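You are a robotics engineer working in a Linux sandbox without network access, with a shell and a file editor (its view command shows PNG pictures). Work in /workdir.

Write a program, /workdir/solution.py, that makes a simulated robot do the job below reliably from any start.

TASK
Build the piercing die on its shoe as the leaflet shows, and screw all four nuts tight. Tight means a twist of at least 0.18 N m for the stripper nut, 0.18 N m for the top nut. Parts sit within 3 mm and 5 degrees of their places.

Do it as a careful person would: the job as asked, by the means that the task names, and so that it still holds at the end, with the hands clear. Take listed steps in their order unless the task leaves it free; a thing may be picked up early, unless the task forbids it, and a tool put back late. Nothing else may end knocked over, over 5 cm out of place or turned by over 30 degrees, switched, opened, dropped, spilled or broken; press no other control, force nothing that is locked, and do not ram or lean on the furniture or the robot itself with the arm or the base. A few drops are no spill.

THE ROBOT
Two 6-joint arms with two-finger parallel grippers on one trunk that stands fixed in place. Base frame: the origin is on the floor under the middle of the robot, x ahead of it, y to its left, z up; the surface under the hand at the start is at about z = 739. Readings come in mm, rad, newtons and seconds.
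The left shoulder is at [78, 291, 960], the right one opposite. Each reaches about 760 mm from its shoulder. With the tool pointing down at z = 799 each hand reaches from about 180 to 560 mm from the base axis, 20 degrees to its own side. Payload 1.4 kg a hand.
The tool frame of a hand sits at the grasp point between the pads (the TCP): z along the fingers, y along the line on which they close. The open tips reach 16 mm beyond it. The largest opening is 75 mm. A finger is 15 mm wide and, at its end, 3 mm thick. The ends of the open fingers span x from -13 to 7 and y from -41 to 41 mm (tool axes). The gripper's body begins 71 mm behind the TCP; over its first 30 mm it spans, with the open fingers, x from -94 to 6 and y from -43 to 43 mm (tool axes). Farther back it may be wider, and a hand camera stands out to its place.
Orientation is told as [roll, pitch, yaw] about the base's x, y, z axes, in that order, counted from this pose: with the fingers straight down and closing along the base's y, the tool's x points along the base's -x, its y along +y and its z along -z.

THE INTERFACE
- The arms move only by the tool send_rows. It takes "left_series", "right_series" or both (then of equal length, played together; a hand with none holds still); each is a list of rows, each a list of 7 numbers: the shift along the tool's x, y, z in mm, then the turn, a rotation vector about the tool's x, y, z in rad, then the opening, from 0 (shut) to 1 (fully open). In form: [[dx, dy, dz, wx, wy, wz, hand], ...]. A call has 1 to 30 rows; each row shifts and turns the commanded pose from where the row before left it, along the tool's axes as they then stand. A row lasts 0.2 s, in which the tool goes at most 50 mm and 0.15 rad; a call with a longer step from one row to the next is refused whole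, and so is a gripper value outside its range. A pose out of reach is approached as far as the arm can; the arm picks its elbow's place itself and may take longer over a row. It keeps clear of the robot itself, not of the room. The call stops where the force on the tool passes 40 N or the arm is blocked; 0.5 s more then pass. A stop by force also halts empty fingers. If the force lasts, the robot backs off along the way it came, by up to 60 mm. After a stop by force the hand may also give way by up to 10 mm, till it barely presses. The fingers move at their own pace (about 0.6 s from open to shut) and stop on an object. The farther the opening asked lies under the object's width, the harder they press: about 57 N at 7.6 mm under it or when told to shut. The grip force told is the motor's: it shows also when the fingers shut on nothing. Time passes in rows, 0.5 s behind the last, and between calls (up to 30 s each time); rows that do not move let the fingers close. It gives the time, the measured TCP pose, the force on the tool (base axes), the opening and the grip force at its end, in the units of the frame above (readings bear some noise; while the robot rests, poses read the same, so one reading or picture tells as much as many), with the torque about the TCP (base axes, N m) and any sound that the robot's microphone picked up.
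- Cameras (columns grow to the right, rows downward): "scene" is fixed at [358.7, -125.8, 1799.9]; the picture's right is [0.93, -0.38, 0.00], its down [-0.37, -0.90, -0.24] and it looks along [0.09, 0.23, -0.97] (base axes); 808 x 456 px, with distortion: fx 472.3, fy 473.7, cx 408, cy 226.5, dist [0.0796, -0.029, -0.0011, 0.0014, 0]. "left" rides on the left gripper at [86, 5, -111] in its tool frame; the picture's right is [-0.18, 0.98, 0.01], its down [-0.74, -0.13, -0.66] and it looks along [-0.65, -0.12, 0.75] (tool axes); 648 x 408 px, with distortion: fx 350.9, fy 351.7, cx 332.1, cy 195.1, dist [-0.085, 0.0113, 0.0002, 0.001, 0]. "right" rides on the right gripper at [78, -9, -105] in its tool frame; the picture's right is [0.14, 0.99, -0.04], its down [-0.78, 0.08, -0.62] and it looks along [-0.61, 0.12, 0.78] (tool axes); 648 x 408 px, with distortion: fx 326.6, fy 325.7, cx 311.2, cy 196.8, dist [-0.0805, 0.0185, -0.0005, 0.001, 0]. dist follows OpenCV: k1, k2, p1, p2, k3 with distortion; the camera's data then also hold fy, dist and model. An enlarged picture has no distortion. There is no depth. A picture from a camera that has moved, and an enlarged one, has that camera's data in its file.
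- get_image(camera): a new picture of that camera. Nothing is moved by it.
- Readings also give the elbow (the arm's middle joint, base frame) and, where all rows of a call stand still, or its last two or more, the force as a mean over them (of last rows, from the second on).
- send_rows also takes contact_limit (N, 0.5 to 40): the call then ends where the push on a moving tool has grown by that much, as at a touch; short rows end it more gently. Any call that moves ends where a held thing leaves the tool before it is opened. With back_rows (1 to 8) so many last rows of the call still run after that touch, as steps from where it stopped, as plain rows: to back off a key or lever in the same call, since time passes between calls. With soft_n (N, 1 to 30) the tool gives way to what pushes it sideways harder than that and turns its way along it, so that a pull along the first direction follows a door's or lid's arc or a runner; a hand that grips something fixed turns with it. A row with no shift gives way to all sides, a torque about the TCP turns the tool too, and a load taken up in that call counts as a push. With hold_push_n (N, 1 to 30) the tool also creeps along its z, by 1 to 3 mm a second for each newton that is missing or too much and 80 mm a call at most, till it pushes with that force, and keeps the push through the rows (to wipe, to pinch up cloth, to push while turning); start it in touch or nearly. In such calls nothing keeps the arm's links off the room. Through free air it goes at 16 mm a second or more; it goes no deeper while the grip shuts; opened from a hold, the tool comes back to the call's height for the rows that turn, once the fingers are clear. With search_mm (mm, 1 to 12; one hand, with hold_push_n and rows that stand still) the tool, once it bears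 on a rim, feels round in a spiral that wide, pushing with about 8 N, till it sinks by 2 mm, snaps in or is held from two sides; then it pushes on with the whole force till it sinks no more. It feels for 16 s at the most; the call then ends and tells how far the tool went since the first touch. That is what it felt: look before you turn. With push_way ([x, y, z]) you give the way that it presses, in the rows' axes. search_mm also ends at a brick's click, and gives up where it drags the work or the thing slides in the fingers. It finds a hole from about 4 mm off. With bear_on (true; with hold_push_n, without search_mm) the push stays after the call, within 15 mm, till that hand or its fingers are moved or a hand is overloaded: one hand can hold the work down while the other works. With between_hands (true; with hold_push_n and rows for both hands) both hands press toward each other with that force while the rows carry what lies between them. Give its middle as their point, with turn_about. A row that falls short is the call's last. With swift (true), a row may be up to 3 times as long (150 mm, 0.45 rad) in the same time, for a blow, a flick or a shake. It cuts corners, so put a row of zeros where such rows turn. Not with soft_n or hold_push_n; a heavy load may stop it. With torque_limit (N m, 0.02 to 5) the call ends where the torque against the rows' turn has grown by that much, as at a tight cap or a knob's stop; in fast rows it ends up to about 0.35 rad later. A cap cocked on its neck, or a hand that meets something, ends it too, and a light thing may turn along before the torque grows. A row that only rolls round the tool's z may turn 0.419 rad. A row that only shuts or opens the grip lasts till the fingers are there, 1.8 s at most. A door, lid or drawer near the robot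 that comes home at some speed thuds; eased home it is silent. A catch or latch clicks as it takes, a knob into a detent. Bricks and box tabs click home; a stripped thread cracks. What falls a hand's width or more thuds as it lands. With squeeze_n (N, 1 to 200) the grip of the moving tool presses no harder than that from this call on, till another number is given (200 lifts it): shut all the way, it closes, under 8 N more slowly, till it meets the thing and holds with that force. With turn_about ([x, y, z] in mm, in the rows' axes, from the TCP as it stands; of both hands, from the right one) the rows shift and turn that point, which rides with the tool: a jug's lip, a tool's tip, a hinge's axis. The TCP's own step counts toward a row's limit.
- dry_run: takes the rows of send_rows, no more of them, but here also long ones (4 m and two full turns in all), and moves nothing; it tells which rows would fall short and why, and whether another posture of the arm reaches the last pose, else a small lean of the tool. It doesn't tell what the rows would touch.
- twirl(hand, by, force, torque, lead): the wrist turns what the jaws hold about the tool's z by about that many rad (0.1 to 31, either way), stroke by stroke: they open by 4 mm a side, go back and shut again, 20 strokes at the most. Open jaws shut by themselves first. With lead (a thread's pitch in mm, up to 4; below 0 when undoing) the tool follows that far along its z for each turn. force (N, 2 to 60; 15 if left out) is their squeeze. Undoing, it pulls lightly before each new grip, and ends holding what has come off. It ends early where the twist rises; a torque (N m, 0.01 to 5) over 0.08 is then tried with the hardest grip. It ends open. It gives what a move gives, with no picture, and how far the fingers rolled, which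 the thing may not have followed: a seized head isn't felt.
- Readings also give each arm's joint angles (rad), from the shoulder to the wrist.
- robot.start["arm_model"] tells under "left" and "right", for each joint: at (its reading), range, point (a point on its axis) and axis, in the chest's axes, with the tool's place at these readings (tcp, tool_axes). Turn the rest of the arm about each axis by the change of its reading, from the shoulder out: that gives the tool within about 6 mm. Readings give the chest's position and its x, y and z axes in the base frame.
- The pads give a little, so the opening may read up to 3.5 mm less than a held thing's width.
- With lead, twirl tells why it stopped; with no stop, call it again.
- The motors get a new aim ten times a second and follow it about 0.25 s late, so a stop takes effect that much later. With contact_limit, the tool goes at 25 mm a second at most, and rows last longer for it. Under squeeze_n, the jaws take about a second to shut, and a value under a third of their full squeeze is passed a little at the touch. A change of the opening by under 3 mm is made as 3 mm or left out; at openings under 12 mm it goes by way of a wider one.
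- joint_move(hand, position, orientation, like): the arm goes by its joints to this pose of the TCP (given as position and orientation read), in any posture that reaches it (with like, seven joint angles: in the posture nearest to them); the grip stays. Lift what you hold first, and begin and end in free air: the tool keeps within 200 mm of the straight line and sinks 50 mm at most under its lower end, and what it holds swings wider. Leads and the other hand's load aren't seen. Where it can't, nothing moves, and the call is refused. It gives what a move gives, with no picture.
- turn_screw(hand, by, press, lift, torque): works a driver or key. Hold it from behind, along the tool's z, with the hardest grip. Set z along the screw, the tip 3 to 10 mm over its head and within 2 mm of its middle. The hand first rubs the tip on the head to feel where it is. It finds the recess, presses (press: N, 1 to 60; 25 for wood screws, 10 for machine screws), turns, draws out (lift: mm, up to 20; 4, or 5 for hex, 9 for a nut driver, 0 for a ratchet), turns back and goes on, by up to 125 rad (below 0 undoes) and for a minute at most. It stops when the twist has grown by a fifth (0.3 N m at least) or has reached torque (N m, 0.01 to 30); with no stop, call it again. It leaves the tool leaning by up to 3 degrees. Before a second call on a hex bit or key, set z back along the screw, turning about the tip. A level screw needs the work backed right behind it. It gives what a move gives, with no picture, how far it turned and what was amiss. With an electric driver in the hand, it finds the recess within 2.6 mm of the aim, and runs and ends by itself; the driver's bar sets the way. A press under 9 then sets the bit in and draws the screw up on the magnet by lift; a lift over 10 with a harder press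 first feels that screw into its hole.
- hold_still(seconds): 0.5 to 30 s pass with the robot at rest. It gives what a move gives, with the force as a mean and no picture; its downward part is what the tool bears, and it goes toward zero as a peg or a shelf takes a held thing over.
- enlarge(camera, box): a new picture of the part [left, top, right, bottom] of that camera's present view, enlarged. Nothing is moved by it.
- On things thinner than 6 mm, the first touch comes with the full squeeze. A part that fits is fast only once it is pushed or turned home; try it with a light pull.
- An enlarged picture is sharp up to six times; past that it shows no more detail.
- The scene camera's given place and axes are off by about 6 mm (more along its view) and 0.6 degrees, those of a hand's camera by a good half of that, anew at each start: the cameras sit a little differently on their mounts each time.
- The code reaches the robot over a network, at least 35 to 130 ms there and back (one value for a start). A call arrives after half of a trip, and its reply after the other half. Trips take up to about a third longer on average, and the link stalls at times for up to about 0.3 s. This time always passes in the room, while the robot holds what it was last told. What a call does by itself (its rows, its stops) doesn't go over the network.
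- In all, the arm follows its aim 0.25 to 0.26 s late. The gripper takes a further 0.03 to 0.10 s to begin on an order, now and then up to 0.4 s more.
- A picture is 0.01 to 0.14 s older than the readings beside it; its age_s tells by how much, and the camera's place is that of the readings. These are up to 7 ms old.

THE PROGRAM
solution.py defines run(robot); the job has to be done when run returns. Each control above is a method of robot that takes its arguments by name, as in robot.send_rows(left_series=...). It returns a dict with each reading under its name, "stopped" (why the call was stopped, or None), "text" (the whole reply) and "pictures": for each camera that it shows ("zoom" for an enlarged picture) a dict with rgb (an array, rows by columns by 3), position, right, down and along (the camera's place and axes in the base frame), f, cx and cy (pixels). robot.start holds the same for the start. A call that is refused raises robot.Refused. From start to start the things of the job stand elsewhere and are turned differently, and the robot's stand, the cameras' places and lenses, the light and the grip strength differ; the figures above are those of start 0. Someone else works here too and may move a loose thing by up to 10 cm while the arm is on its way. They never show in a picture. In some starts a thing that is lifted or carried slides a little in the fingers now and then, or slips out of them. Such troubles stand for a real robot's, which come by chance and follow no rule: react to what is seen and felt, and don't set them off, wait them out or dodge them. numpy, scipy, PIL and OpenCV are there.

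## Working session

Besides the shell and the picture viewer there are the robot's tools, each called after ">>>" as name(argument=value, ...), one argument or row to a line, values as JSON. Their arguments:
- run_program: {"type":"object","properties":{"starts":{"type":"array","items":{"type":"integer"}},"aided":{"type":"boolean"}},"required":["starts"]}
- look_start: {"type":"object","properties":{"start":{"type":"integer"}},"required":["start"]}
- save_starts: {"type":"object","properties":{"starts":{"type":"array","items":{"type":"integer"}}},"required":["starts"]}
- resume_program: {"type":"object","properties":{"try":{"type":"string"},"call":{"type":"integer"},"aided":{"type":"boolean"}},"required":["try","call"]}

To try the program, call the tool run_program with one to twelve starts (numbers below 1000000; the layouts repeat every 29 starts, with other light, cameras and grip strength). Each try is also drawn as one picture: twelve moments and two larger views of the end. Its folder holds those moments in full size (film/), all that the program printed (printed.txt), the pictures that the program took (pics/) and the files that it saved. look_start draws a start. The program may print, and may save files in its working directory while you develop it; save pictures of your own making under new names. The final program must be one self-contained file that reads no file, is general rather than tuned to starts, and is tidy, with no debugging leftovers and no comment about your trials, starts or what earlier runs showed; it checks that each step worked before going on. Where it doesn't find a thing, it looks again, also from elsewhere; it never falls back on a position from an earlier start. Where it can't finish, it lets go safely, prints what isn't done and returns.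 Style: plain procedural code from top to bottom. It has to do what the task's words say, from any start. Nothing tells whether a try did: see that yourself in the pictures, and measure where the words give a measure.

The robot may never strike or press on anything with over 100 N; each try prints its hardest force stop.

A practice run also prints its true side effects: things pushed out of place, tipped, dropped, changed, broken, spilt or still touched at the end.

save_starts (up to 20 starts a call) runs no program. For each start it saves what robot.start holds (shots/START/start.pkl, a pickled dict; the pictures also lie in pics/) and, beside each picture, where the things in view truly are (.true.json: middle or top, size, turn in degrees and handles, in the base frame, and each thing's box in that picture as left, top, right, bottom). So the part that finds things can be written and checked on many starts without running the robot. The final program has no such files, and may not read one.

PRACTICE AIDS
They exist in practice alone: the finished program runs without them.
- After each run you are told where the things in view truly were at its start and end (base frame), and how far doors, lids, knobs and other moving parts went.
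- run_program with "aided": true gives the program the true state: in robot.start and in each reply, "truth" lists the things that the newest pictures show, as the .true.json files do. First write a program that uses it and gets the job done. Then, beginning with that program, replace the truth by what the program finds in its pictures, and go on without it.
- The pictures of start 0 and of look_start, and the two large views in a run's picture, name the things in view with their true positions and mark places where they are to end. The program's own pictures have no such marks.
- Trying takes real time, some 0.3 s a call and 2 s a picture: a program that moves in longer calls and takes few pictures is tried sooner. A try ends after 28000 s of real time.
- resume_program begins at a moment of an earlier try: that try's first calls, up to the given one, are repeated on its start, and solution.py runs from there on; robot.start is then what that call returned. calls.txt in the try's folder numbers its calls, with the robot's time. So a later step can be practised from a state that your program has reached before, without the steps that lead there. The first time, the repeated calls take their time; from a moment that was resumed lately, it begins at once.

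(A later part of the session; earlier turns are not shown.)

```bash
cd /workdir && cat src/70_handle.py
```

```text
# --------------------------------------------------------- handling parts

SWINGS = (0, -.12, .12, -.25, .25)      # by how much a part may have swung between the pads


def steer(arm, goal, tolerance=1.5, tries=3):
    """Brings the tool itself, not only its aim, to a goal nearby; gives how far off it stays."""
    for attempt in range(tries):
        miss = difference(arm.pose, goal)
        if length(miss[:3]) < tolerance and length(miss[3:]) < .012 * tolerance or attempt and length(arm.force) > 25:
            break
        if glide(arm, stepped(arm.aim, miss * (.7 if attempt else 1)))['stopped']:
            break
    return length(difference(arm.pose, goal)[:3])


def lower(arm, distance, step=4.):
    glide(arm, shifted(arm.aim, -distance * UP), step, rest=2)


def push_of(arm):
    return arm.force[2] - arm.tare


def ease(arm, force):
    """Takes back the push on the work till it is at most that."""
    for _ in range(4):
        if push_of(arm) > force:
            lower(arm, -max(2, (push_of(arm) - force + 2) / 1.5))


def rise_clear(arm):
    """Draws the fingers straight up till they are over all that stands near them."""
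    tip = carry(arm.aim, TIP)
    tops = [top_of(thing) for thing in world.things if length((middle_of(thing) - tip)[:2]) < thing.shape.radius + 40]
    glide(arm, within_reach(arm, shifted(arm.aim, (max(tops + [tip[2]]) + 20 - tip[2]) * UP)))


def let_go(arm, gap=7.):
    arm.held = None
    ease(arm, 5)
    set_grip(arm, arm.width + gap)


def clear_enough(fit, thing):
    """Whether a fit shows the thing; bright rods mirror their surroundings and show less of their outline."""
    return fit.count > 12 and fit.share > (.22 if thing.kind in RACKS else .38)


def best_fit(view, thing, spread, reach, shifts=()):
    """Seeks a thing near its expected pose, also at the given shifts from it, and fits its edges.
    A plate that fits poorly may be off by one of its holes, so it is tried further along, too.
    """
    starts = [search_picture(view, thing, reach, depths=[depth]) for depth in ((1, .97, 1.03) if reach > 10 else (1,))]
    starts += [shifted(thing.pose, shift) for shift in shifts]
    found = max((fit_thing([view], thing, spread, start=start) for start in starts), key=lambda fit: fit.share)
    if thing.shape.radius > 40 and found.share < .55:
        expected, centre, needed = thing.pose, found.pose, max(found.share + .12, .5)
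        for along in np.array([-24, -12, 12, 24]) * world.scale:
            thing.pose = centre @ frame([along, 0, 0])
            other = fit_thing([view], thing, spread, start=search_picture(view, thing, 6))
            if other.share > max(needed, found.share) and other.count > .7 * found.count:
                found = other
        thing.pose = expected
    return found


def locate(arm, thing, reach, floor=-4.):
    """Measures a thing that lies free, no lower than a floor over the bench. Its lean is known, though a long thing shows the camera's."""
    view = look_at(arm, thing, box_corners(thing, reach + 2))
    if thing.kind in RACKS and lean_of(thing.pose) > .6:        # it mirrors the bench along its edges
        if match_patch(view, thing, reach, (0, -.2, .2)) < .3:
            raise Missing(thing)
    else:
        sway = .015 if thing.shape.radius > 40 else 1e-4
        found = best_fit(view, thing, [reach, reach, 3, sway, sway, .1], reach)
        if not clear_enough(found, thing):
            raise Missing(thing)
        thing.pose = turned(found.pose, difference(found.pose, thing.pose)[3:] * [1, 1, 0])
    thing.pose = at_height(thing.pose, view, thing.pose[2, 3] + max(0, world.table + floor - box_corners(thing)[:, 2].min()))


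def grip_part(grasp):
    """Brings the fingers round a part by sight and shuts them; if that fails, they are drawn up open."""
    arm, thing, start = grasp.arm, grasp.thing, grasp.thing.pose
    park(other_arm(arm))
    over = top_of(thing) - carry(thing.pose @ grasp.frame, TIP)[2]
    arm.grip, arm.tare = grasp.opening, 0.
    travel(arm, shifted(thing.pose @ grasp.frame, (over + 30) * UP))
    try:
        for reach, height in ((22, over + 5), (5, 0)):
            locate(arm, thing, reach)
            steer(arm, within_reach(arm, shifted(thing.pose @ grasp.frame, height * UP)), 2.5)
        floor = -4.
        if (arm.pose - thing.pose @ grasp.frame)[2, 3] > 2.5 and push_of(arm) > 9:     # the fingers feel where the bench is
            ease(arm, 7)
            floor = min(carry(arm.pose, TIP)[2] - world.table, 14)
        with suppress(Missing):
            locate(arm, thing, 5, floor)
        if steer(arm, thing.pose @ grasp.frame, 1.4, 8) > 3:
            raise Unfinished('the fingers do not get round the %s' % thing.kind)
        hold = inverse(arm.pose) @ thing.pose
        set_grip(arm, 0, squeeze_n=200)
        if not -5 < arm.opening - grasp.width < 2 or arm.opening < .5 * grasp.width:
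            raise Missing(thing)
    except (Missing, Unfinished):
        thing.pose = start
        set_grip(arm, grasp.opening)
        rise_clear(arm)
        raise
    arm.held, arm.hold, arm.width = thing, between_pads(hold, grasp), grasp.width


def lift_part(arm):
    glide(arm, shifted(arm.aim, lift_for(arm.held) * UP), 8, rest=2)
    check_hold(arm)


def between_pads(hold, grasp):
    """A part's pose in the tool's frame once the pads have closed on it and lined it up."""
    point = carry(grasp.frame, TIP)
    normal = hold[:3, :3] @ grasp.frame[:3, 1]
    hold = turned(hold, np.cross(normal, [0, 1, 0]), carry(hold, point))
    return shifted(hold, [0, -carry(hold, point)[1], 0])


def eye_of(arm):
    return (arm.pose @ arm.mount)[:3, 3]


def hold_at(arm, pose):
    arm.hold, arm.held.pose = inverse(arm.pose) @ pose, pose


def pads_of(arm):
    return arm.pose @ frame([0, 0, 12])


def check_hold(arm, free=True):
    """Looks at the held part and takes note where it has slid or swung in the fingers; more widely if it hangs free."""
    thing, expected, pads = arm.held, arm.held.pose, pads_of(arm)
    sliding = free and thing.shape.plain and lean_of(expected) < .5     # a long rod can slide far along its axis
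    corners = box_corners(thing, 8)
    view = look_at(arm, thing, np.vstack([corners, corners - 25 * sliding * UP]))
    about = level(pads) if sliding else pads
    found = fit_thing([view], thing, [.7, .7, .7 + 3 * sliding, .01, .015, .01], start=search_picture(view, thing, 4 if free else 1.5), about=about)
    slides = [(slid, 0) for slid in (-7, 7, 14, 21, 28, 35) if sliding]
    for slid, swung in slides + [(0, swung) for swung in SWINGS if thing.shape.dangles or free and found.share < .55]:
        thing.pose = turned(expected @ frame(-slid * UP), swung * pads[:3, 1], pads[:3, 3])
        spread = [.7, .7, 4, .01, .03, .01] if slid else [2, .7, 2, .02, .06, .02]
        other = fit_thing([view], thing, spread, start=search_picture(view, thing, 4 if slid else 9), about=about)
        if other.share > found.share + .06 and other.count > .7 * found.count:
            found = other
    thing.pose = expected
    if clear_enough(found, thing) and edge_shift(view, thing, found.pose) > .4:
        sight = unit(pads[:3, 3] - eye_of(arm))
        doubtful = sight * [1, 1, not sliding]
        slid = carry(found.pose @ inverse(expected), pads[:3, 3]) - pads[:3, 3]
        hold_at(arm, shifted(found.pose, -(.8 if free else 1) * (slid @ doubtful) / (sight @ doubtful) * sight))


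def side_view(arm, known, sought):
    """A picture of two things from the other hand, its pose set right by the known one; None if that hand doesn't see it."""
    if other_arm(arm).watching:
        view = look(other_arm(arm), np.vstack([box_corners(known, 12), box_corners(sought, 12)]))
        view.hands.append((arm.pose, arm.opening))
        found = best_fit(view, known, [15, 15, 15, .02, .02, .02], 20)
        if clear_enough(found, known):
            view.pose = known.pose @ inverse(found.pose) @ view.pose
            return view


def cross_check_hold(arm, base):
    """Measures the held part against the die with the cameras of both hands; tells whether that worked."""
    thing, expected, pads = arm.held, arm.held.pose, pads_of(arm)
    side = side_view(arm, base, thing)
    if not side:
        return False
    views = [look_at(arm, thing, box_corners(thing, 8)), prepared(side, thing.kind, length(middle_of(thing) - side.pose[:3, 3]))]
    fits = []
    for swung in SWINGS:
        thing.pose = turned(expected, swung * pads[:3, 1], pads[:3, 3])
        fits.append(fit_thing(views, thing, [3, 1, 3, .03, .1, .03], (5, 3, 1.5, .8), about=pads))
    found = max(fits, key=lambda fit: (fit.share - .3) * fit.count)
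    hold_at(arm, found.pose if clear_enough(found, thing) else expected)
    return clear_enough(found, thing)


def cross_sight_die(arm, base):
    """Measures the die against the held part that hides it, with the other hand's camera."""
    side = side_view(arm, arm.held, base)
    if side:
        move_die(base, level(base.pose))
        away = unit((middle_of(base) - side.pose[:3, 3]) * [1, 1, 0])
        found = best_fit(side, base, [10, 10, 3, .008, .008, .02], 18, np.outer(np.arange(-12, 13, 4), away))
        if clear_enough(found, base):
            move_die(base, found.pose)


def set_down(arm, goal):
    """Lowers the held part onto the bench till it bears, and lets go."""
    thing = arm.held
    park(other_arm(arm))
    lowest = carry(goal @ inverse(thing.pose), box_corners(thing))[:, 2].min()
    travel(arm, shifted(goal @ inverse(arm.hold), (world.table + 14 - lowest) * UP))
    lower(arm, 3)
    arm.tare = arm.force[2]
    for _ in range(9):
        if push_of(arm) < 5:
            lower(arm, 4)
    check_hold(arm)
    if lean_of(thing.pose) < .2:
        hold_at(arm, level(thing.pose))
    let_go(arm, 18)
    rise_clear(arm)


def sight_die(arm, base, reach=7., sway=.006):
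    """Measures the part that the next one goes on, and with it all that is built so far; tells whether it shows."""
    start, fits = standing(base), []
    view = look(arm, box_corners(base, reach + 2))
    for yaw in (0, -.07, .07, -.14, .14, -.21) if reach > 10 else (0,):
        if not any(fit.share > .55 for fit in fits):
            move_die(base, turned(start, yaw * UP))
            fits.append(best_fit(view, base, [reach, reach, 3, sway, sway, .004 * reach], reach))
    found = max(fits, key=lambda fit: fit.share)
    move_die(base, found.pose if clear_enough(found, base) else start)
    return clear_enough(found, base)


def reach_die(arm, base, goal):
    """Takes the hand to a pose, given as a function, from which it sees the die; seeks the die if it does not."""
    for _ in range(2):
        travel(arm, goal())
        if sight_die(arm, base, 18):
            return
        find_die(base, arm)
    raise Unfinished('the %s does not show from the hand' % base.kind)


def approach(arm, base, entry):
    """Carries the held part over its place, by way of a stop at the side if it hides the die."""
    over = lambda: shifted(level(base.pose) @ entry @ inverse(arm.hold), 18 * UP)
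    aside = 60 * (arm.held.shape.radius > 40) * np.sign(over()[:3, 1] @ (SHOULDERS[arm.hand] - over()[:3, 3]))
    park(other_arm(arm))
    reach_die(arm, base, lambda: over() @ frame([0, aside, 0]))
    check_hold(arm)
    if aside:
        glide(arm, stepped(over(), difference(arm.pose, arm.aim)), 10)


def post_watcher(worker, place):
    arm = other_arm(worker)
    lookout = best_lookout(arm, worker, place)
    if lookout is not None:
        with suppress(Unfinished):
            travel(arm, lookout)
            arm.watching = True


def peck(arm, line, top, bottom, sway):
    """Lifts the part to a height on a line and sets it down along it, taking up the arm's slack from one side."""
    side = sway * np.cross(UP, unit((line[:3, 3] - SHOULDERS[arm.hand]) * [1, 1, 0]))
    lifted = shifted(arm.aim, max(0, line[2, 3] + top - 2 - arm.aim[2, 3]) * UP)
    path = [arm.aim, lifted, shifted(line, top * UP + side), shifted(line, (top - 4) * UP), shifted(line, bottom * UP)]
    play(arm, paced(path, 6, .1), 2)


def hides_die(thing):
    return thing.shape.radius > 60


def miss_of(arm, base, seat, free=False):
    """The move that would take the held part to its seat, by sight. With one camera, some doubt stays along its line of sight."""
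    arm.doubt = 0.
    if hides_die(arm.held):
        check_hold(arm, free)
        cross_sight_die(arm, base)
    else:
        if not sight_die(arm, base):
            ease(arm, 6)
            if not sight_die(arm, base, 18, .02):
                raise Unfinished('the %s is out of sight' % base.kind)
        if not cross_check_hold(arm, base):
            check_hold(arm, free)
            arm.doubt = 4.
    return difference(arm.held.pose, base.pose @ seat)


def on_axis(arm, miss):
    """A miss, with the doubt along the line of sight used to bring the part as near to its axis as may be."""
    sight = unit(arm.held.pose[:3, 3] - eye_of(arm))
    return miss[:3] - np.clip(miss[:2] @ sight[:2] / (sight[:2] @ sight[:2] + .01), -arm.doubt, arm.doubt) * sight


def bear_down(arm, force, floor):
    """Lowers the hand till it pushes with a force; down to the floor, a height of the tool, the way should be free."""
    for _ in range(14):
        if push_of(arm) > force or arm.force[2] > 32 or arm.pose[2, 3] < floor - 12:
            break
        way = max(arm.pose[2, 3] - floor + 2, (force + 2 - push_of(arm)) / 1.8)
        lower(arm, np.clip(way, 2, 3 + (32 - max(push_of(arm), arm.force[2])) / 4))


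def push_home(arm, base, seat, step):
    """Slides the held part down to its seat, no harder than it takes; gives what it still misses."""
    for force in sorted({min(step.push, limit) for limit in (10, 18, 28)}):
        if push_of(arm) < force - 3 or force == step.push:
            bear_down(arm, force, (base.pose @ seat @ inverse(arm.hold))[2, 3])
            ease(arm, 22)
            miss = miss_of(arm, base, seat)
            if -on_axis(arm, miss)[2] < step.slack:
                break
    return miss


def press_on_top(arm, thing, goal, force):
    """Presses a part that was just let go home with the finger tips, following it down to its goal if it has slid there."""
    lower(arm, carry(arm.aim, TIP)[2] - top_of(thing) - 12, 8)
    set_grip(arm, arm.width / 2)
    arm.tare = arm.force[2]
    bear_down(arm, force, arm.pose[2, 3] - 12 + (goal - thing.pose)[2, 3])
    ease(arm, 12)
    if arm.opening > arm.width / 2 + 2:
        let_go(arm)


def work_in(arm, base, seat, entry, step):
    """Sets the held part on its place again and again, corrected by sight and ever more widely, and slides it down
    wherever it sinks in. A nut is only set on the middle of its stud. Tells whether it worked.
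    """
    thing, nut, dangles = arm.held, step.kind.endswith('nut'), arm.held.shape.dangles
    touch = 3 if dangles else min(step.push, 10)
    line = stepped(base.pose @ seat @ inverse(arm.hold), difference(arm.pose, arm.aim))
    miss = difference(thing.pose, base.pose @ seat)
    if -miss[2] > entry + 4:
        peck(arm, line, entry + 16, entry + 7, 3)
        arm.tare = arm.force[2]
        miss = miss_of(arm, base, seat, True)
        line = shifted(line, (miss[2] + entry + 7) * UP)
    ledge = -miss[2] if -miss[2] < entry - 6 else entry
    depth, stalls = max(touch / 2, 3), 0
    for attempt in range(20):
        inside = ledge < entry
        gain = max(.4, 1 / (1 + attempt / 2), 1 - 2.5 / (length(miss[:2]) + .1))
        turn = gain * miss[3:] * [.5, .5, 0 if thing.shape.circular else 1]
        shift = gain * miss[:3] * [1, 1, 0] / max(1, inside * length(miss[:2]) / 2)
        line = shifted(turned(line, turn, carry(line, arm.hold[:3, 3])), shift)
        way = np.array([np.cos(2.4 * attempt), np.sin(2.4 * attempt), 0])
        scatter = (not inside and not nut) * .6 * np.sqrt(max(attempt - 2, 0)) * way
        rocked = turned(line, inside * .012 * (attempt % 3) * way, carry(line, arm.hold[:3, 3]) + (entry - ledge) * UP)
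        hold = arm.hold
        peck(arm, shifted(rocked, scatter), ledge + (5 if inside else 8), ledge - depth, 0 if inside else 3)
        depth = min(depth + np.clip((touch - push_of(arm)) / 3, -2, 2), touch + 3)
        if push_of(arm) < touch - 3.5 and not dangles:
            lower(arm, 3)
        miss = miss_of(arm, base, seat)
        aside, height = length(on_axis(arm, miss)[:2]), -on_axis(arm, miss)[2]
        sunk = entry - max(height, -miss[2])
        if aside > 6 or lean_of(thing.pose) > .45:
            break
        if nut and length(miss[:2]) < 1.2 and push_of(arm) > 3 and abs(miss[2] + entry) < 2.5:
            return True
        if not nut and (sunk > 4 or aside < 2 and (inside or sunk > 1.7)):
            miss = push_home(arm, base, seat, step)
            height = -on_axis(arm, miss)[2]
            if height < step.slack + min(.25 * stalls, 1.5):
                return True
            ledge, stalls = height if height < entry - 6 else entry, stalls + 1
        if dangles:
            line = line @ hold @ inverse(arm.hold)
            miss[3:] = difference(arm.pose @ hold, base.pose @ seat)[3:]
        sight = thing.pose[:3, 3] - eye_of(arm)
        slide = miss[:3] - on_axis(arm, miss) if ledge < entry else (push_of(arm) > 2.5) * (miss[2] + entry - .3) * sight / sight[2]
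        slide *= min(1, arm.doubt / (length(slide) + 1e-6))
        hold_at(arm, shifted(thing.pose, .5 * slide))
        miss[:3] += scatter - .75 * slide
    return False


def insert(arm, base, seat, entry, step):
    """Takes the held part over its place and works it in, afresh from above if that goes wrong.
    Where one camera is not enough, the other hand looks on from the side.
    """
    thing = arm.held
    for attempt in range(6 if thing.kind in RACKS else 3):
        if attempt or length(difference(thing.pose, base.pose @ seat)[:2]) > 4:
            lift_part(arm)
            approach(arm, base, seat @ frame(entry * UP))
        if attempt == 1 or step.watched:
            post_watcher(arm, (middle_of(base) + middle_of(thing)) / 2)
        with suppress(Unfinished):
            if work_in(arm, base, seat, entry, step):
                return
    raise Unfinished('the %s does not go onto its place' % thing.kind)


def height_on_axis(arm, thing, base, seat, highest):
    """Looks at the die and for a free part on the axis of its seat; gives how high over the seat it is."""
    for reach in (7, 18):
        if sight_die(arm, base, reach):
            thing.pose = base.pose @ seat
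            corners = box_corners(thing, 8)
            view = look_at(arm, thing, np.vstack([corners, corners + highest * UP]))
            fits = [fit_thing([view], thing, [.1, .1, 30, .01, .01, .1], (2, 1.2, .8), shifted(thing.pose, rise * UP))
                    for rise in np.arange(0, highest + 1, 3)]
            found = max(fits, key=lambda fit: (fit.share - .2) * fit.count)
            offset = (inverse(thing.pose) @ found.pose)[:3, 3]
            if clear_enough(found, thing) and length(offset[:2]) < 2.5:
                thing.pose = found.pose
                return offset[2]
    raise Missing(thing)


def look_closely(arm, base, place, height):
    """Looks at a place on the die from another side than the hand has been on, and measures the die; gives the hand."""
    arm = view_over(place, height, .3, arm, .9 if arm else 0)
    if not sight_die(arm, base, 14):
        find_die(base, arm)
    return arm


def inspect(arm, thing, base, seat, entry):
    """Makes sure that a part that was let go is home. The higher its top, the less exactly that shows."""
    top = carry(base.pose @ seat, thing.shape.top * world.scale * UP)
    place = (top + carry(base.pose, [.4 * seat[0, 3], 0, solids_of(base)[0, 6]])) / 2
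    limit = 2.3 + ((top[2] - base.pose[2, 3]) / 70) ** 2 + thing.shape.pitch
    look_closely(arm, base, place, 55 + top[2] - place[2])
    with suppress(Missing):
        if height_on_axis(arm, thing, base, seat, 9) < limit:
            return
    if height_on_axis(arm, thing, base, seat, entry + 3) > limit:
        raise Unfinished('the %s does not go home' % thing.kind)


# -------------------------------------------------------------------- nuts

PITCH = 1.
TIGHT = .18
HOVER = 15.     # by how much the fingers rise to get over a nut
# A stroke: how far it turns in all and in one row, the fingers' squeeze, and the twist at which it stops.
Stroke = namedtuple('Stroke', 'sweep pace squeeze twist')
TIGHTENING = Stroke(.55, .08, 200, .9)


def swing(arm, nut, angle, pace, sink=0., **limits):
    """Turns the hand about a nut's axis."""
    axis = nut.pose[:3, 3] + (arm.aim - arm.pose)[:3, 3]
    parts = gentle(3 + int(abs(angle) / pace))
    return play(arm, [shifted(turned(arm.aim, part * angle * UP, axis), -part * sink * UP) for part in parts], 1, swift=True, **limits)


def nut_on_stud(kind, base, seat):
    """The nut that a close look shows on a stud already, or None."""
    for nut in loose(kind):
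        if lies_on_die(nut):
            locate(look_closely(None, base, middle_of(nut), 70), nut, 22)
            if any(length(difference(nut.pose, other.pose)[:2]) < 9 for other in fitted(kind)):
                raise Missing(nut)
            if length(difference(nut.pose, base.pose @ seat)[:2]) < 9:
                return nut


def holds_fast(arm, base, seat, entry):
    """Tells whether the held nut stays on its stud under a light pull; in doubt, whether it does not budge under a second one."""
    eased = shifted(arm.aim, max(0, push_of(arm)) / 1.5 * UP)
    miss = np.zeros(3)      # unseen, the nut counts as fast, since the die might come up with it
    for pull in (3, 7):
        glide(arm, shifted(eased, pull * UP), 4, rest=2)
        before = miss
        with suppress(Unfinished):
            miss = miss_of(arm, base, seat)[:3]
        if -miss[2] < entry + .5 and length(miss[:2]) < 1.5:
            break
        if -miss[2] > entry + 4 or pull > 3 and length(miss - before) > 1.5:
            return False
    glide(arm, eased, 4, rest=2)
    return True


def start_nut(arm, base, seat, entry, step):
    """Sets the held nut on its stud and turns it till it has taken the thread."""
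    nut = arm.held
    for _ in range(6):
        insert(arm, base, seat, entry, step)
        park(other_arm(arm))
        poses = np.array([turned(arm.pose, -angle * UP, nut.pose[:3, 3]) for angle in np.arange(.2, 1.75, .1)])
        room = .1 * np.cumprod(pose_costs(arm, poses, arm.width, 0, obstacles(nut)) < 20).sum()
        swing(arm, nut, -max(room, .8), .12)
        if holds_fast(arm, base, seat, entry):
            return
    raise Unfinished('the %s does not take its thread' % nut.kind)


def turn_nut(arm, nut, stroke):
    """Grips a nut, turns it clockwise and lets go. Gives the twist at the end of a whole stroke, and whether it was stopped."""
    twist, stopped = 0., False
    set_grip(arm, 0, 1, squeeze_n=stroke.squeeze)
    if abs(arm.opening - arm.width + 1) < 4:
        reply = swing(arm, nut, -stroke.sweep, stroke.pace, PITCH * stroke.sweep / (2 * np.pi), torque_limit=stroke.twist)
        stopped = bool(reply['stopped'])
        if not stopped and length(arm.force) < 20:
            twist = arm.torque[2]
    set_grip(arm, arm.width + 10, 1)
    return twist, stopped


def screw_down(nut, base, seat, entry):
    """Runs a started nut down to its seat with a light grip and tightens it with a hard one; gives the hand that did it.
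    The twist counts as far as it exceeds that of the free strokes, which is the joints' friction.
    """
    nut.pose = shifted(base.pose @ seat, (entry - 1) * UP)
    plan = best_strokes(nut)
    if plan.sweep < .6:
        raise Unfinished('there is no room to turn the %s' % nut.kind)
    arm, height, idle, firm = plan.arm, entry - 1, [.05], 0
    stroke = running = Stroke(plan.sweep, .2, 35, .11)
    start = lambda rise: upright(carry(base.pose @ seat, (height + rise) * UP), (stroke.sweep - plan.sweep) / 2) @ plan.frame
    park(other_arm(arm))
    arm.width = nut.shape.grips[0][3] * world.scale
    reach_die(arm, base, lambda: start(25))
    set_grip(arm, arm.width + 10)
    steer(arm, start(HOVER), 2)
    try:
        for count in range(int(60 / running.sweep) + 16):
            seen = height_on_axis(arm, nut, base, seat, entry + 2)
            height = np.clip(height + (.3 if count else .8) * (seen - height), 0, entry)
            steer(arm, start(HOVER), 4)
            if steer(arm, start(0), 2.2) > 5 or arm.force[2] > 13:
                raise Unfinished('the fingers do not get round the %s' % nut.kind)
            twist, stopped = turn_nut(arm, nut, stroke)
            if 0 < twist < .1:
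                idle.append(twist)
            twist -= np.median(idle)
            if stroke is TIGHTENING and seen < 3 and twist > TIGHT + .02:
                firm += 1
                if firm == 3 or twist > TIGHT + .1:
                    return arm
            height = max(0, height - PITCH * stroke.sweep / (2 * np.pi))
            stroke = TIGHTENING if stopped or twist > .1 or seen < 1 and stroke is running else running
            lower(arm, -HOVER, 8)
            swing(arm, nut, (yaw_of(plan.frame) - yaw_of(arm.pose) + .5) % (2 * np.pi) - .5 + (stroke.sweep - plan.sweep) / 2, .25)
    finally:
        rise_clear(arm)
    raise Unfinished('the %s does not come tight' % nut.kind)
```

```bash
cd /workdir && cat src/60_plan.py src/30_arm.py
```

```text
# ---------------------------------------------------------- choosing grasps

TILTS = np.radians(np.arange(-45, 61, 5))
YAWS = np.radians(np.arange(0, 360, 10))
HALF_TURN = upright((0, 0, 0), np.pi)


def grasp_frames(grip):
    """The tool's poses in a part's frame for one of its grips, by yaw and tilt."""
    x, y, height, _, closing = grip
    yaws = YAWS if closing is None else [closing, closing + np.pi]
    tilted = np.array([frame(axes=tool_axes(0, tilt)) @ frame(-TIP - [6 * np.sin(tilt), 0, 0]) for tilt in TILTS])
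    return np.array([upright(np.array([x, y, height]) * world.scale, yaw) for yaw in yaws])[:, None] @ tilted


def lies_on_die(thing):
    return beside(carry(inverse(world.shoe.pose), middle_of(thing)), solids_of(world.shoe)[0]) < 5


def off_bench(points):
    """How far points lie outside the stretch of bench on which the parts were laid out."""
    return (points @ PRISM_FACES[:16].T - world.bench).max(-1)


def pose_costs(arm, poses, opening, rise, things):
    """How awkward each pose is, and the same one higher by rise; infinite where it cannot be taken."""
    margin = np.minimum(joint_margin(arm, poses), joint_margin(arm, shifted(poses, rise * UP)))
    room, far_room, overhang = np.zeros((3, *margin.shape))
    balls = hand_points(arm, opening)
    body, fingers = balls[balls[:, 3] > 0], balls[balls[:, 3] == 0]
    usable = (margin > .015) & (poses[..., 2, :3] @ TIP + poses[..., 2, 3] > world.table - .5)
    far_room[usable] = clearance(poses[usable], body, things)
    usable = far_room > 0
    room[usable] = clearance(shifted(poses[usable], 3 * UP), fingers, things, bench=False)
    points = body[:, :3] @ poses[usable][:, :3, :3].transpose(0, 2, 1) + poses[usable][:, None, :3, 3]
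    overhang[usable] = ((off_bench(points) + body[:, 3] - .6 * (points[..., 2] - world.table)) * (points[..., 0] > 300)).max(1)
    costs = 6 * np.exp(-margin / .07) + 10 * np.exp(-room / 2.5) + 6 * np.exp(-far_room / 6) + np.clip(overhang / 15 - 3, 0, 4)
    costs[usable] += np.maximum(25 - trunk_room(arm, poses[usable], opening), 0)
    return np.where(room > .5, costs + world.variety * world.chance.random(costs.shape), np.inf)


def shade_costs(arm, poses, place):
    """How badly the trunk hides a place from the hand's camera, at each pose."""
    eyes = (poses @ arm.mount)[..., :3, 3]
    depth = sum(hidden(eyes.reshape(-1, 3), place, [solid_hull(TRUNK[0], grow)]) for grow in (-8, 0, 8, 16))
    return 3 * depth.reshape(eyes.shape[:-1]) ** 2


def taking_costs(arm, poses, opening, rise, thing):
    return pose_costs(arm, poses, opening, rise, world.things) + shade_costs(arm, shifted(poses, 25 * UP), middle_of(thing))


def blind_costs(arm, poses, place, things):
    """How badly other things hide a place from the hand's camera, at each pose."""
    sights = unit((poses @ arm.mount)[..., :3, 3] - place).reshape(-1, 3)
    lines = np.array([frame(place, np.outer(sight, UP)) for sight in sights])
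    room = clearance(lines, np.outer(np.arange(16, 90, 3), [0, 0, 1, 0]), things, bench=False)
    return np.clip(1.5 - room / 2, 0, 3).reshape(poses.shape[:-2])


def clockwise_room(costs):
    """How far the hand can turn clockwise from each yaw."""
    free = np.array([np.roll(costs < 9, count, 0) for count in range(len(YAWS))])
    return np.cumprod(free, 0)[1:].sum(0) * YAWS[1]


def lift_for(thing):
    """How far a part is drawn straight up when it is taken."""
    return 37 if thing.kind in ('guide pillar', 'headed punch') else 15


def best_grasp(thing, goal, rise, fetching=False):
    """The hand and grasp with which a thing is best taken to a goal and lowered onto it by rise, or None."""
    best = None
    form = thing.shape
    for rank, grip in enumerate(form.grips + form.handles * fetching):
        frames = grasp_frames(grip)
        width = grip[3] * world.scale
        opening = min(FULL_OPENING, width + 18)
        for arm in arms.values():
            taking = taking_costs(arm, thing.pose @ frames, opening, lift_for(thing), thing) + min(rank, 1)
            taking += 6 * (TILTS - .1) ** 2 + world.variety * world.chance.random()
            if not fetching:
                steepness = unit((frames[0] @ arm.mount)[:, :3, 3])[:, 2]       # a flat view does not show the fit well
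                taking += np.where(TILTS > -.2, np.exp((.55 - steepness) / .075), np.inf)
            for end in [] if np.isinf(taking).all() else [goal] if form.circular else [goal, goal @ HALF_TURN]:
                giving = pose_costs(arm, end @ frames, width + 3, rise, obstacles(thing))
                if not fetching:
                    giving += blind_costs(arm, shifted(end @ frames, (rise - 12) * UP), end[:3, 3] + (rise - 12) * UP, obstacles(thing))
                if thing.kind.endswith('nut') and not fetching:
                    sweep = clockwise_room(giving)
                    giving = np.where(sweep > 1, giving + 8 * np.exp(-sweep), np.inf)
                total = giving + (taking.min(0) if form.circular else taking)
                give, tilt = np.unravel_index(total.argmin(), total.shape)
                hold = frames[taking[:, tilt].argmin() if form.circular else give, tilt]
                if total.min() < (best.cost if best else np.inf):
                    best = Record(cost=total.min(), arm=arm, thing=thing, frame=hold, width=width, opening=opening,
                                  goal=end @ frames[give, tilt] @ inverse(hold))
    return best


def best_strokes(nut):
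    """The hand, its pose from the nut's foot and the sweep with which a nut is best turned."""
    grip = nut.shape.grips[0]
    frames = grasp_frames(grip)
    plans = []
    for arm in arms.values():
        poses = shifted(frames, nut.pose[:3, 3] - 6 * UP)
        costs = pose_costs(arm, poses, grip[3] * world.scale + 9, 22, obstacles(nut))
        sweeps = clockwise_room(costs + 9 * (joint_margin(arm, shifted(poses, 22 * UP)) < .05))
        worth = sweeps - 3 * (TILTS - .15) ** 2
        best = np.unravel_index(worth.argmax(), worth.shape)
        plans.append(Record(worth=worth[best], arm=arm, frame=frames[best], sweep=sweeps[best]))
    return max(plans, key=lambda plan: plan.worth)


def best_lookout(arm, worker, place):
    """A pose from which a free hand sees a place across the working hand's line of sight, well clear of that arm; or None."""
    stations = np.array([(tilt, height) for tilt in (.3, .45, .6, .75) for height in (110, 150, 190, 230)])
    poses = np.array([upright(place, yaw) for yaw in YAWS])[:, None] @ [viewpoint(arm, np.zeros(3), 0, *station) for station in stations]
    turns = abs(wrapped(YAWS - yaw_of(worker.pose)))
    costs = pose_costs(arm, poses, FULL_OPENING, 0, world.things) + 5 * (turns[:, None] - 1.4) ** 2 + 8 * (stations[:, 0] - .7) ** 2
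    costs += length(poses[..., :3, 3] - place) / 80 + np.maximum(220 - poses[..., 0, 3], 0) / 20
    for index in np.argsort(costs, None)[:np.isfinite(costs).sum()]:
        pose = poses.reshape(-1, 4, 4)[index]
        if all(arm_gap({arm.hand: passed, worker.hand: worker.pose}) > 45 for passed in joint_line(arm, [pose, arm.aim], .2)):
            return pose


def free_spots(thing, radius=0.):
    """Upright poses on the bench at which a thing, or a disc of that radius, keeps clear of all others, and their room."""
    long, wide, corner = np.maximum(solids_of(thing)[0, 2:5], radius)
    places = np.array([(x, y, world.table) for x in range(280, 560, 20) for y in range(-340, 350, 20)])
    places = places[off_bench(places) < 10 - long / 3]
    poses = np.array([upright(place, yaw) for place in places for yaw in YAWS[:1 if thing.shape.circular or radius else 18:3]])
    rim = np.vstack([outline(0, 0, long * part, wide * part, corner * part, 0, 8)[0] for part in (1, .5)])
    room = clearance(poses, np.c_[rim, np.zeros(len(rim))], obstacles(thing), bench=False)
    return poses[room > 8], room[room > 8]


def best_spot(arm):
    """Where the held part is best put down."""
    spots, room = free_spots(arm.held)
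    turns = np.array([upright((0, 0, 0), yaw) for yaw in YAWS[::6 if arm.held.shape.circular else 18]])
    poses = spots[:, None] @ turns
    costs = pose_costs(arm, poses @ inverse(arm.hold), arm.width + 18, 15, obstacles(arm.held))
    costs += ((length(spots[:, :2, 3] - [370, 0]) - 6 * room) / 50)[:, None]
    if np.isinf(costs).all():
        raise Unfinished('there is no room to put the %s down' % arm.held.kind)
    return poses[np.unravel_index(costs.argmin(), costs.shape)]


def best_relay(thing, goal, rise):
    """A grasp that takes a thing to a free spot from which it can be taken to its goal, or None."""
    spots, room = free_spots(thing)
    costs = length(spots[:, :2, 3] - [370, 0]) - 6 * room + 40 * abs(spots[:, 1, 0])
    start, best = thing.pose, None
    for _ in range(25):
        if not np.isfinite(costs).any() or best and best.cost < 14:
            break
        spot = spots[costs.argmin()]
        costs[(length(spots[:, :2, 3] - spot[:2, 3]) < 50) & (spots[:, 0, 0] == spot[0, 0])] = np.inf
        first = best_grasp(thing, spot, 15, True)
        thing.pose = spot
        second = first and best_grasp(thing, goal, rise)
        thing.pose = start
        if second and (not best or first.cost + second.cost < best.cost):
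            first.cost += second.cost
            best = first
    return best


def best_tumble(thing, goal, rise):
    """A grasp that gives a fallen part a quarter turn toward upright, or else takes it to where that can be done; or None.
    A part that dangles would not stand on the bench, so that grasp takes it straight to its goal.
    A plate that is upside down is set on its end beyond its balance, so that it tips onto its foot.
    """
    waist, width, long = np.r_[thing.shape.waist, thing.shape.solids[0, 2]] * world.scale
    tall, upside_down, straight = thing.shape.top > 30, lean_of(thing.pose) > 2.4, thing.shape.dangles
    tips = upside_down and not thing.shape.circular
    opening = min(FULL_OPENING, width + 18)
    point = carry(thing.pose, waist * UP)
    height = point[2] - box_corners(thing)[:, 2].min()
    frames = shifted(grasp_frames((0, 0, 0, 0, 0))[0], -min(width / 3, waist, height - 2.5) * UP)
    yaws = YAWS if upside_down and not tips else yaw_of(thing.pose) + np.array([0, np.pi])
    takes = np.array([upright(point, yaw) for yaw in yaws])[:, None] @ frames
    spots = np.array([spot @ upright((0, 0, 0), yaw) for spot in free_spots(thing, max(15 + waist / 2, long))[0][::3] for yaw in YAWS[::3]])
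    ends = np.array([upright(goal[:3, 3] + 8 * UP, yaw) for yaw in YAWS]) if straight else spots
    stands = np.array([frame([.75 * long * tips * np.sign(tilt), 0, max(waist, long * upside_down) + 3]) for tilt in TILTS])
    gives = ends[:, None] @ stands @ frames
    moves = shifted(spots[:, None] @ frames, (height + 3) * UP)
    leans = np.arctan2(thing.pose[0, 2] * np.cos(yaws) + thing.pose[1, 2] * np.sin(yaws), thing.pose[2, 2])
    left = abs(abs(wrapped(leans[:, None, None] + TILTS[:, None] - TILTS)) - upside_down * np.pi / 2 + tips * .22)
    left = np.where(left < (.05 if tall or tips else .28 if upside_down else .45), 12 * left + 16 * np.maximum(TILTS[:, None], 0) ** 2, np.inf)
    if straight:
        left += np.where(TILTS > 0, 30 * TILTS, np.inf)
    giving, moving = ([pose_costs(arm, poses, opening, way, obstacles(thing)) + length(poses[..., :2, 3] - [400, 0]) / 100
                       for arm in arms.values()] for poses, way in ((gives, rise if straight else 15), (moves, 15)))
    later = np.min([(there[:, :, None] + after.min(0) + left[:, None]).min((2, 3)) for there, after in zip(moving, giving)], 0)
    later = np.minimum(later, np.roll(later[::-1].reshape(len(yaws), -1, 12), 6, 2).reshape(later.shape))       # or from its other end
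    plans = []
    for arm, there, after in zip(arms.values(), moving, giving):
        taking = taking_costs(arm, takes, opening, 15, thing)
        total = taking[:, :, None] + after.min(0) + left
        yaw, first, last = np.unravel_index(total.argmin(), total.shape)
        plans.append((total.min(), arm, takes[yaw, first], gives[after[:, last].argmin(), last], straight))
        total = taking[:, None] + there + later[:, :, None] + 6 * TILTS ** 2 + 5
        yaw, spot, tilt = np.unravel_index(total.argmin(), total.shape)
        plans.append((total.min(), arm, takes[yaw, tilt], moves[spot, tilt], False))
    cost, arm, take, give, final = min(plans, key=lambda plan: plan[0])
    if np.isfinite(cost):
        end = give @ inverse(take) @ thing.pose
        return Record(cost=cost, arm=arm, thing=thing, frame=inverse(thing.pose) @ take, width=width, opening=opening, final=final,
                      start=thing.pose, goal=upright(goal[:3, 3], yaw_of(end)) if final else end)


def best_righting(thing, goal, rise):
    """The best tumble for a fallen part, or None. A plain part may be stood on either end."""
    tumbles = []
    for _ in range(1 + thing.shape.plain if thing.shape.waist else 0):
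        thing.pose = turned(thing.pose, np.pi * thing.shape.plain * UP, middle_of(thing))
        tumbles.append(best_tumble(thing, goal, rise))
    best = min(filter(None, tumbles), key=lambda tumble: tumble.cost, default=None)
    if best:
        thing.pose = best.start
    return best

# -------------------------------------------------------------------- arms
# Joints: swing, shoulder, elbow (0 when straight), wrist pitch, wrist sway, wrist roll.
# The readings come from the motors; arm.offset is what the true joints have more than they.

SHOULDERS = {'left': np.array([60., 300., 960.]), 'right': np.array([60., -300., 960.])}
SHOULDER_OFFSET, UPPER_ARM, FOREARM, WRIST_LINK, ELBOW_BEND = 20., 264., 252.3, 73.8, .2399
WRIST_IN_TOOL = np.array([-44., 0., -166.4])
LOWEST = np.array([-2.5, -1.5, .25, -1.52, -1.5, -2.04])
HIGHEST = np.array([2.5, 2.0, 2.75, 1.52, 1.5, 2.04])
JOINT_LAG = np.array([.0012, .0035, .001, .007, .008, .0095])
FULL_OPENING = 75.
TIP = np.array([1., 0., 16.])


def joints_of(hand, poses):
    """Inverse kinematics, also of stacked poses; out of reach the elbow comes out as 0."""
    x, y, z, place = (poses[..., :3, i] for i in range(4))
    wrist = place + WRIST_IN_TOOL[0] * x + WRIST_IN_TOOL[2] * z - SHOULDERS[hand]
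    swing = np.arctan2(wrist[..., 1], wrist[..., 0])
    cos, sin = np.cos(swing), np.sin(swing)
    x_side, y_side, z_side = (axis[..., 1] * cos - axis[..., 0] * sin for axis in (x, y, z))
    pitch = np.arctan2(z[..., 0] * cos + z[..., 1] * sin, z[..., 2]) % (2 * np.pi)
    out = np.hypot(wrist[..., 0], wrist[..., 1]) - SHOULDER_OFFSET - WRIST_LINK * np.sin(pitch)
    high = wrist[..., 2] - WRIST_LINK * np.cos(pitch)
    elbow = np.arccos(np.clip((out ** 2 + high ** 2 - UPPER_ARM ** 2 - FOREARM ** 2) / (2 * UPPER_ARM * FOREARM), -1, 1))
    shoulder = np.arctan2(out, high) - np.arctan2(FOREARM * np.sin(elbow), UPPER_ARM + FOREARM * np.cos(elbow))
    return np.stack([swing, shoulder, elbow, pitch - shoulder - elbow - ELBOW_BEND,
                     np.arcsin(np.clip(z_side, -1, 1)), np.arctan2(-x_side, y_side)], -1)


def kinematics(hand, joints):
    """The tool's pose at these joint angles, and its Jacobian."""
    swing, shoulder, elbow, bend, sway, roll = joints
    ahead, side = np.array([np.cos(swing), np.sin(swing), 0]), np.array([-np.sin(swing), np.cos(swing), 0])
    points = [SHOULDERS[hand], SHOULDERS[hand] + SHOULDER_OFFSET * ahead]
    for link, angle in ((UPPER_ARM, shoulder), (FOREARM, shoulder + elbow), (WRIST_LINK, shoulder + elbow + ELBOW_BEND + bend)):
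        along = np.sin(angle) * ahead + np.cos(angle) * UP
        points.append(points[-1] + link * along)
    across = np.cos(angle) * ahead - np.sin(angle) * UP
    z = np.cos(sway) * along + np.sin(sway) * side
    level = np.cos(sway) * side - np.sin(sway) * along
    axes = np.array([np.cos(roll) * across - np.sin(roll) * level, np.cos(roll) * level + np.sin(roll) * across, z]).T
    pose = frame(points[-1] - axes @ WRIST_IN_TOOL, axes)
    hinges = np.array([UP, side, side, side, -across, -z])
    return pose, np.hstack([np.cross(hinges, pose[:3, 3] - np.array(points + points[-1:])), hinges]).T


def joint_range(arm):
    """The true joint angles within which both they and the readings keep to the limits."""
    return LOWEST + np.maximum(arm.offset, 0), HIGHEST + np.minimum(arm.offset, 0)


def joint_margin(arm, poses):
    """How far the joint nearest to its limit is from it; for the elbow, 150 mm of reach count as 1."""
    joints, (low, high) = joints_of(arm.hand, poses), joint_range(arm)
    return np.minimum(np.minimum(joints - low, high - joints).min(-1), .43 * (joints[..., 2] ** 2 - low[2] ** 2))


def motor_pose(arm, pose):
    return kinematics(arm.hand, joints_of(arm.hand, pose) - arm.offset)[0]


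def true_pose(arm, reading):
    return kinematics(arm.hand, joints_of(arm.hand, reading) + arm.offset)[0]


def take_readings(reply):
    for hand, arm in arms.items():
        roll, pitch, yaw = reply[hand + '_orientation']
        axes = rotation([0, 0, yaw]) @ rotation([0, pitch, 0]) @ rotation([roll, 0, 0]) @ np.diag([-1., 1., -1.])
        arm.reading = frame(reply[hand + '_position'], axes)
        arm.pose = true_pose(arm, arm.reading)
        arm.opening = reply[hand + '_opening']
        arm.force = np.array(reply.get(hand + '_mean force', reply[hand + '_contact_force']))
        arm.torque = np.array(reply[hand + '_ft_torque'])
        if arm.held:
            arm.held.pose = arm.pose @ arm.hold


def row_to(arm, command):
    """The row that takes the robot's commanded pose to this one, in the tenths of a mm that it counts in."""
    step = inverse(arm.command) @ command
    row = np.r_[step[:3, 3].round(1), rotation_vector(step).round(5), arm.grip / FULL_OPENING]
    arm.command = arm.command @ frame(row[:3], rotation(row[3:6]))
    return row.tolist()


def play(arm, poses, rest=1, **limits):
    """Sends a row for each of these true poses, leading each joint by its friction, and then rows of rest."""
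    joints = joints_of(arm.hand, arm.reading)
    rows = []
    for pose in poses:
        wanted = joints_of(arm.hand, pose) - arm.offset
        wanted += JOINT_LAG * np.clip((wanted - joints) / .001, -1, 1)
        joints = np.clip(joints, wanted - JOINT_LAG, wanted + JOINT_LAG)
        start = arm.command
        move = difference(start, kinematics(arm.hand, wanted)[0])
        count = 1 + int(max(length(move[:3]) / 49, length(move[3:]) / .149) / (3 if limits.get('swift') else 1))
        rows += [row_to(arm, stepped(start, move * (i + 1) / count)) for i in range(count)]
        arm.aim = pose
    rows += [row_to(arm, arm.command)] * rest
    for first in range(0, len(rows), 30):
        reply = world.robot.send_rows(**{arm.hand + '_series': rows[first:first + 30]}, **limits)
        take_readings(reply)
        if reply['stopped'] or any('out of reach' in key for key in reply):
            arm.command, arm.aim = arm.reading, arm.pose
            break
    if arm.held and (arm.opening < .5 * arm.width or 'left the tool' in str(reply['stopped'])):
        thing, arm.held = arm.held, None
        raise Missing(thing)
    return reply


def gentle(count):
    """Shares of a way, row by row, with a gentle start and end."""
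    speeds = np.minimum(1, .4 * np.minimum(np.arange(count) + 1, count - np.arange(count)))
    return np.cumsum(speeds) / speeds.sum()


def paced(path, step, turn):
    """Poses along a path of poses, at most a step and a turn apart."""
    moves = np.array([difference(a, b) for a, b in zip(path, path[1:])])
    marks = np.r_[0, np.cumsum(np.maximum(length(moves[:, :3]) / step, length(moves[:, 3:]) / turn) + 1e-9)]
    places = np.interp(gentle(int(np.ceil(marks[-1] + min(marks[-1], 1.5)))) * marks[-1], marks, np.arange(len(path)))
    legs = np.minimum(places.astype(int), len(moves) - 1)
    return [stepped(path[leg], moves[leg] * (place - leg)) for leg, place in zip(legs, places)]


def glide(arm, goal, step=15., rest=1, **limits):
    """Moves the aim in a straight line."""
    return play(arm, paced([arm.aim, goal], step, .13), rest, **limits)


def set_grip(arm, opening, rest=3, **limits):
    arm.grip = float(np.clip(opening, 0, FULL_OPENING))
    play(arm, [], rest, **limits)


def within_reach(arm, pose):
    """The pose, pitched forward and drawn in as far as the joints ask for."""
    ahead = unit((pose[:3, 3] - SHOULDERS[arm.hand]) * [1, 1, 0])
    low, high = joint_range(arm)
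    for _ in range(60):
        joints = joints_of(arm.hand, pose)
        if joints[2] > low[2] and joints[3] < high[3]:
            break
        pose = shifted(turned(pose, .015 * np.cross(ahead, UP)), -.5 * ahead)
    return kinematics(arm.hand, np.clip(joints, low, high))[0]


def travel(arm, goal):
    """Moves to a goal over everything that stands on the bench. Where the free hand ends off it, its command has drifted."""
    goal, arm.watching = within_reach(arm, goal), False
    for _ in range(4):
        play(arm, paced(free_path(arm, goal), 20 if arm.held else 40, .13))
        drift, miss = difference(arm.aim, arm.pose), difference(goal, arm.pose)
        if length(arm.force) < 15:
            arm.command = stepped(arm.command, drift * max(.3, 1 - 5 / (length(drift[:3]) + 120 * length(drift[3:]) + .1)))
        if length(miss[:3]) < 14 and length(miss[3:]) < .1:
            return
        arm.aim = arm.pose
    raise Unfinished('the %s arm is held up on its way' % arm.hand)


def joint_line(arm, ends, step):
    """The poses that the tool passes when all joints turn evenly from one end to the other."""
    first, last = joints_of(arm.hand, np.array(ends))
    return np.array([kinematics(arm.hand, joints)[0] for joints in np.linspace(first, last, 3 + int(abs(last - first).max() / step))])


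def free_path(arm, goal):
    """Poses on the way to a goal. A part is carried only as high as the things under it ask for, so that it cannot fall far."""
    ends, balls, things = np.array([within_reach(arm, arm.aim), goal]), body_points(arm), obstacles(arm.held)
    line = joint_line(arm, ends, .04)
    raised = lambda index, height: within_reach(arm, shifted(line[index], (height - line[index, 2, 3]) * UP))
    away = length(line[:, None, :3, 3] - ends[:, :3, 3]) + 60 * length(line[:, None, :3, 1] - ends[:, :3, 1])
    margins = np.minimum((np.maximum(clearance(ends, balls, things) - 1, 6) + .5 * away).min(1), 20 if arm.held else 28)
    heights, low = np.maximum(line[:, 2, 3], ends[:, 2, 3].min()), np.arange(len(line))
    while len(low) and heights.max() < world.table + 330:
        lack = margins[low] - clearance(np.array([raised(index, heights[index]) for index in low]), balls, things)
        low = low[lack > 0]
        heights[low] += np.maximum(lack[lack > 0], 6)
    marks = np.r_[0, np.cumsum(length(np.diff(line[:, :2, 3], axis=0)))]
    heights = (heights - bool(arm.held) * np.maximum(abs(marks[:, None] - marks) - 15, 0)).max(1)
    up, down = ([raised(index, height) for height in np.arange(line[index, 2, 3], heights[index], 20)] for index in (0, -1))
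    return [arm.aim] + up + [raised(*entry) for entry in enumerate(heights)] + down[::-1]


# -------------------------------------------------------------- collisions

# Sections of a finger: z, x of its front edge, thickness; its back is flat.
FINGER = np.array([[16, -4, 3.4], [6, -13, 5.2], [-11, -26, 8.2], [-54, -52, 25.5], [-71, -60, 25.5]])
FINGER_BACK = 6.5
TRUNK = np.array([slab(320, 900, 0, 800, 860)] + [rod(x, y, 115, 0, 995) for x, y, _ in SHOULDERS.values()])


def hand_points(arm, opening, grain=3.):
    """Balls (x, y, z, radius) that cover the hand, in the tool's frame."""
    balls = []
    for z in np.r_[np.arange(16, -20, -.8 * grain), np.arange(-20, -70, -2 * grain)]:
        front, thick = (np.interp(-z, -FINGER[:, 0], FINGER[:, i]) for i in (1, 2))
        corners = np.array([(front, 0), (front, thick), (FINGER_BACK, thick), (FINGER_BACK, 0)])
        rim = [point for a, b in zip(corners, corners[1:])
               for point in np.linspace(a, b, 1 + int(length(b - a) / grain / (1.4 if z > -20 else 3)), endpoint=False)]
        balls += [(x, side * (opening / 2 + y), z, 0) for x, y in rim + [corners[-1]] for side in (1, -1)]
    balls += [(x, y, -76, 13) for x in (-80, -55, -30, -5) for y in (-36, -18, 0, 18, 36)]
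    balls += [(-44, y, -112, 12) for y in (-90, -70, 70, 90)]
    eye = arm.mount[:3, 3] - 10 * arm.mount[:3, 2]
    balls += [(*eye, 25), (45, 0, -122, 18), (-44, 0, -120, 52), (*WRIST_IN_TOOL, 50)]
    return np.array(balls, float)


def body_points(arm):
    """Balls that cover the hand and what it holds."""
    balls = hand_points(arm, max(arm.opening, arm.grip), 8)
    if arm.held:
        long, wide, _, _, top = solids_of(arm.held)[0, 2:7]
        faces = [(x, y, z) for x in np.linspace(-long, long, 7) for y in (-wide, 0, wide) for z in (0, top / 2, top)]
        balls = np.vstack([balls, np.c_[carry(arm.hold, faces), np.zeros(len(faces))]])
    return balls


def cover_of(thing):
    """A level pose and solids in its frame that cover a thing."""
    if lean_of(thing.pose) < .2:
        return level(thing.pose), solids_of(thing)
    pose = upright(middle_of(thing), yaw_of(thing.pose))
    long, wide, top = carry(inverse(pose), box_corners(thing)).max(0)
    return pose, np.array([slab(2 * long, 2 * wide, 0, 0, top)])


def beside(points, solid):
    """How far points lie outside a solid's outline."""
    x, y, long, wide, radius = solid[:5]
    past = abs(points[..., :2] - [x, y]) - [long - radius, wide - radius]
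    return length(np.maximum(past, 0)) + np.minimum(past.max(-1), 0) - radius


def clearance(poses, balls, things, bench=True):
    """Least distance of the balls, at each of the tool's poses, from the trunk, the things and all that is under them."""
    points = (balls[:, :3] @ poses[:, :3, :3].transpose(0, 2, 1) + poses[:, None, :3, 3]).astype(np.float32)
    radii = np.broadcast_to(balls[:, 3], points.shape[:2])
    room = points[..., 2] - world.table - radii if bench else np.full(radii.shape, 30.)
    for pose, solids in [(frame(), TRUNK)] + [cover_of(thing) for thing in things]:
        near = points[..., 2] - radii < pose[2, 3] + solids[:, 6].max() + 30
        extent = abs(pose[:2, :2]) @ (abs(solids[:, :2]) + solids[:, 2:4]).max(0)
        for axis in (0, 1):
            near &= abs(points[..., axis] - pose[axis, 3]) - radii < extent[axis] + 30
        if near.any():
            local = carry(inverse(pose), points[near])
            gap = room[near]
            for solid in solids:
                flat, high = beside(local, solid), local[:, 2] - solid[6]
                outside = np.hypot(np.maximum(flat, 0), np.maximum(high, 0))
                gap = np.minimum(gap, outside + np.minimum(np.maximum(flat, high), 0) - radii[near])
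            room[near] = gap
    return room.min(1)


def trunk_room(arm, poses, opening):
    """How far the hand is from the trunk at each pose; the robot's own guard takes the fingers for wide open."""
    return clearance(poses, hand_points(arm, max(opening, 55), 8), [], bench=False)


def arm_gap(poses):
    """How far apart the two arms are as seen from above, with their tools at these poses (by hand)."""
    discs = []
    for hand, pose in poses.items():
        balls = hand_points(arms[hand], FULL_OPENING, 30)
        forearm = np.linspace(carry(pose, WRIST_IN_TOOL), SHOULDERS[hand], 8)
        discs.append(np.vstack([np.c_[carry(pose, balls[:, :3])[:, :2], balls[:, 3]], np.c_[forearm[:, :2], np.full(8, 55)]]))
    return (length(discs[0][:, None, :2] - discs[1][:, :2]) - discs[0][:, None, 2] - discs[1][:, 2]).min()
```

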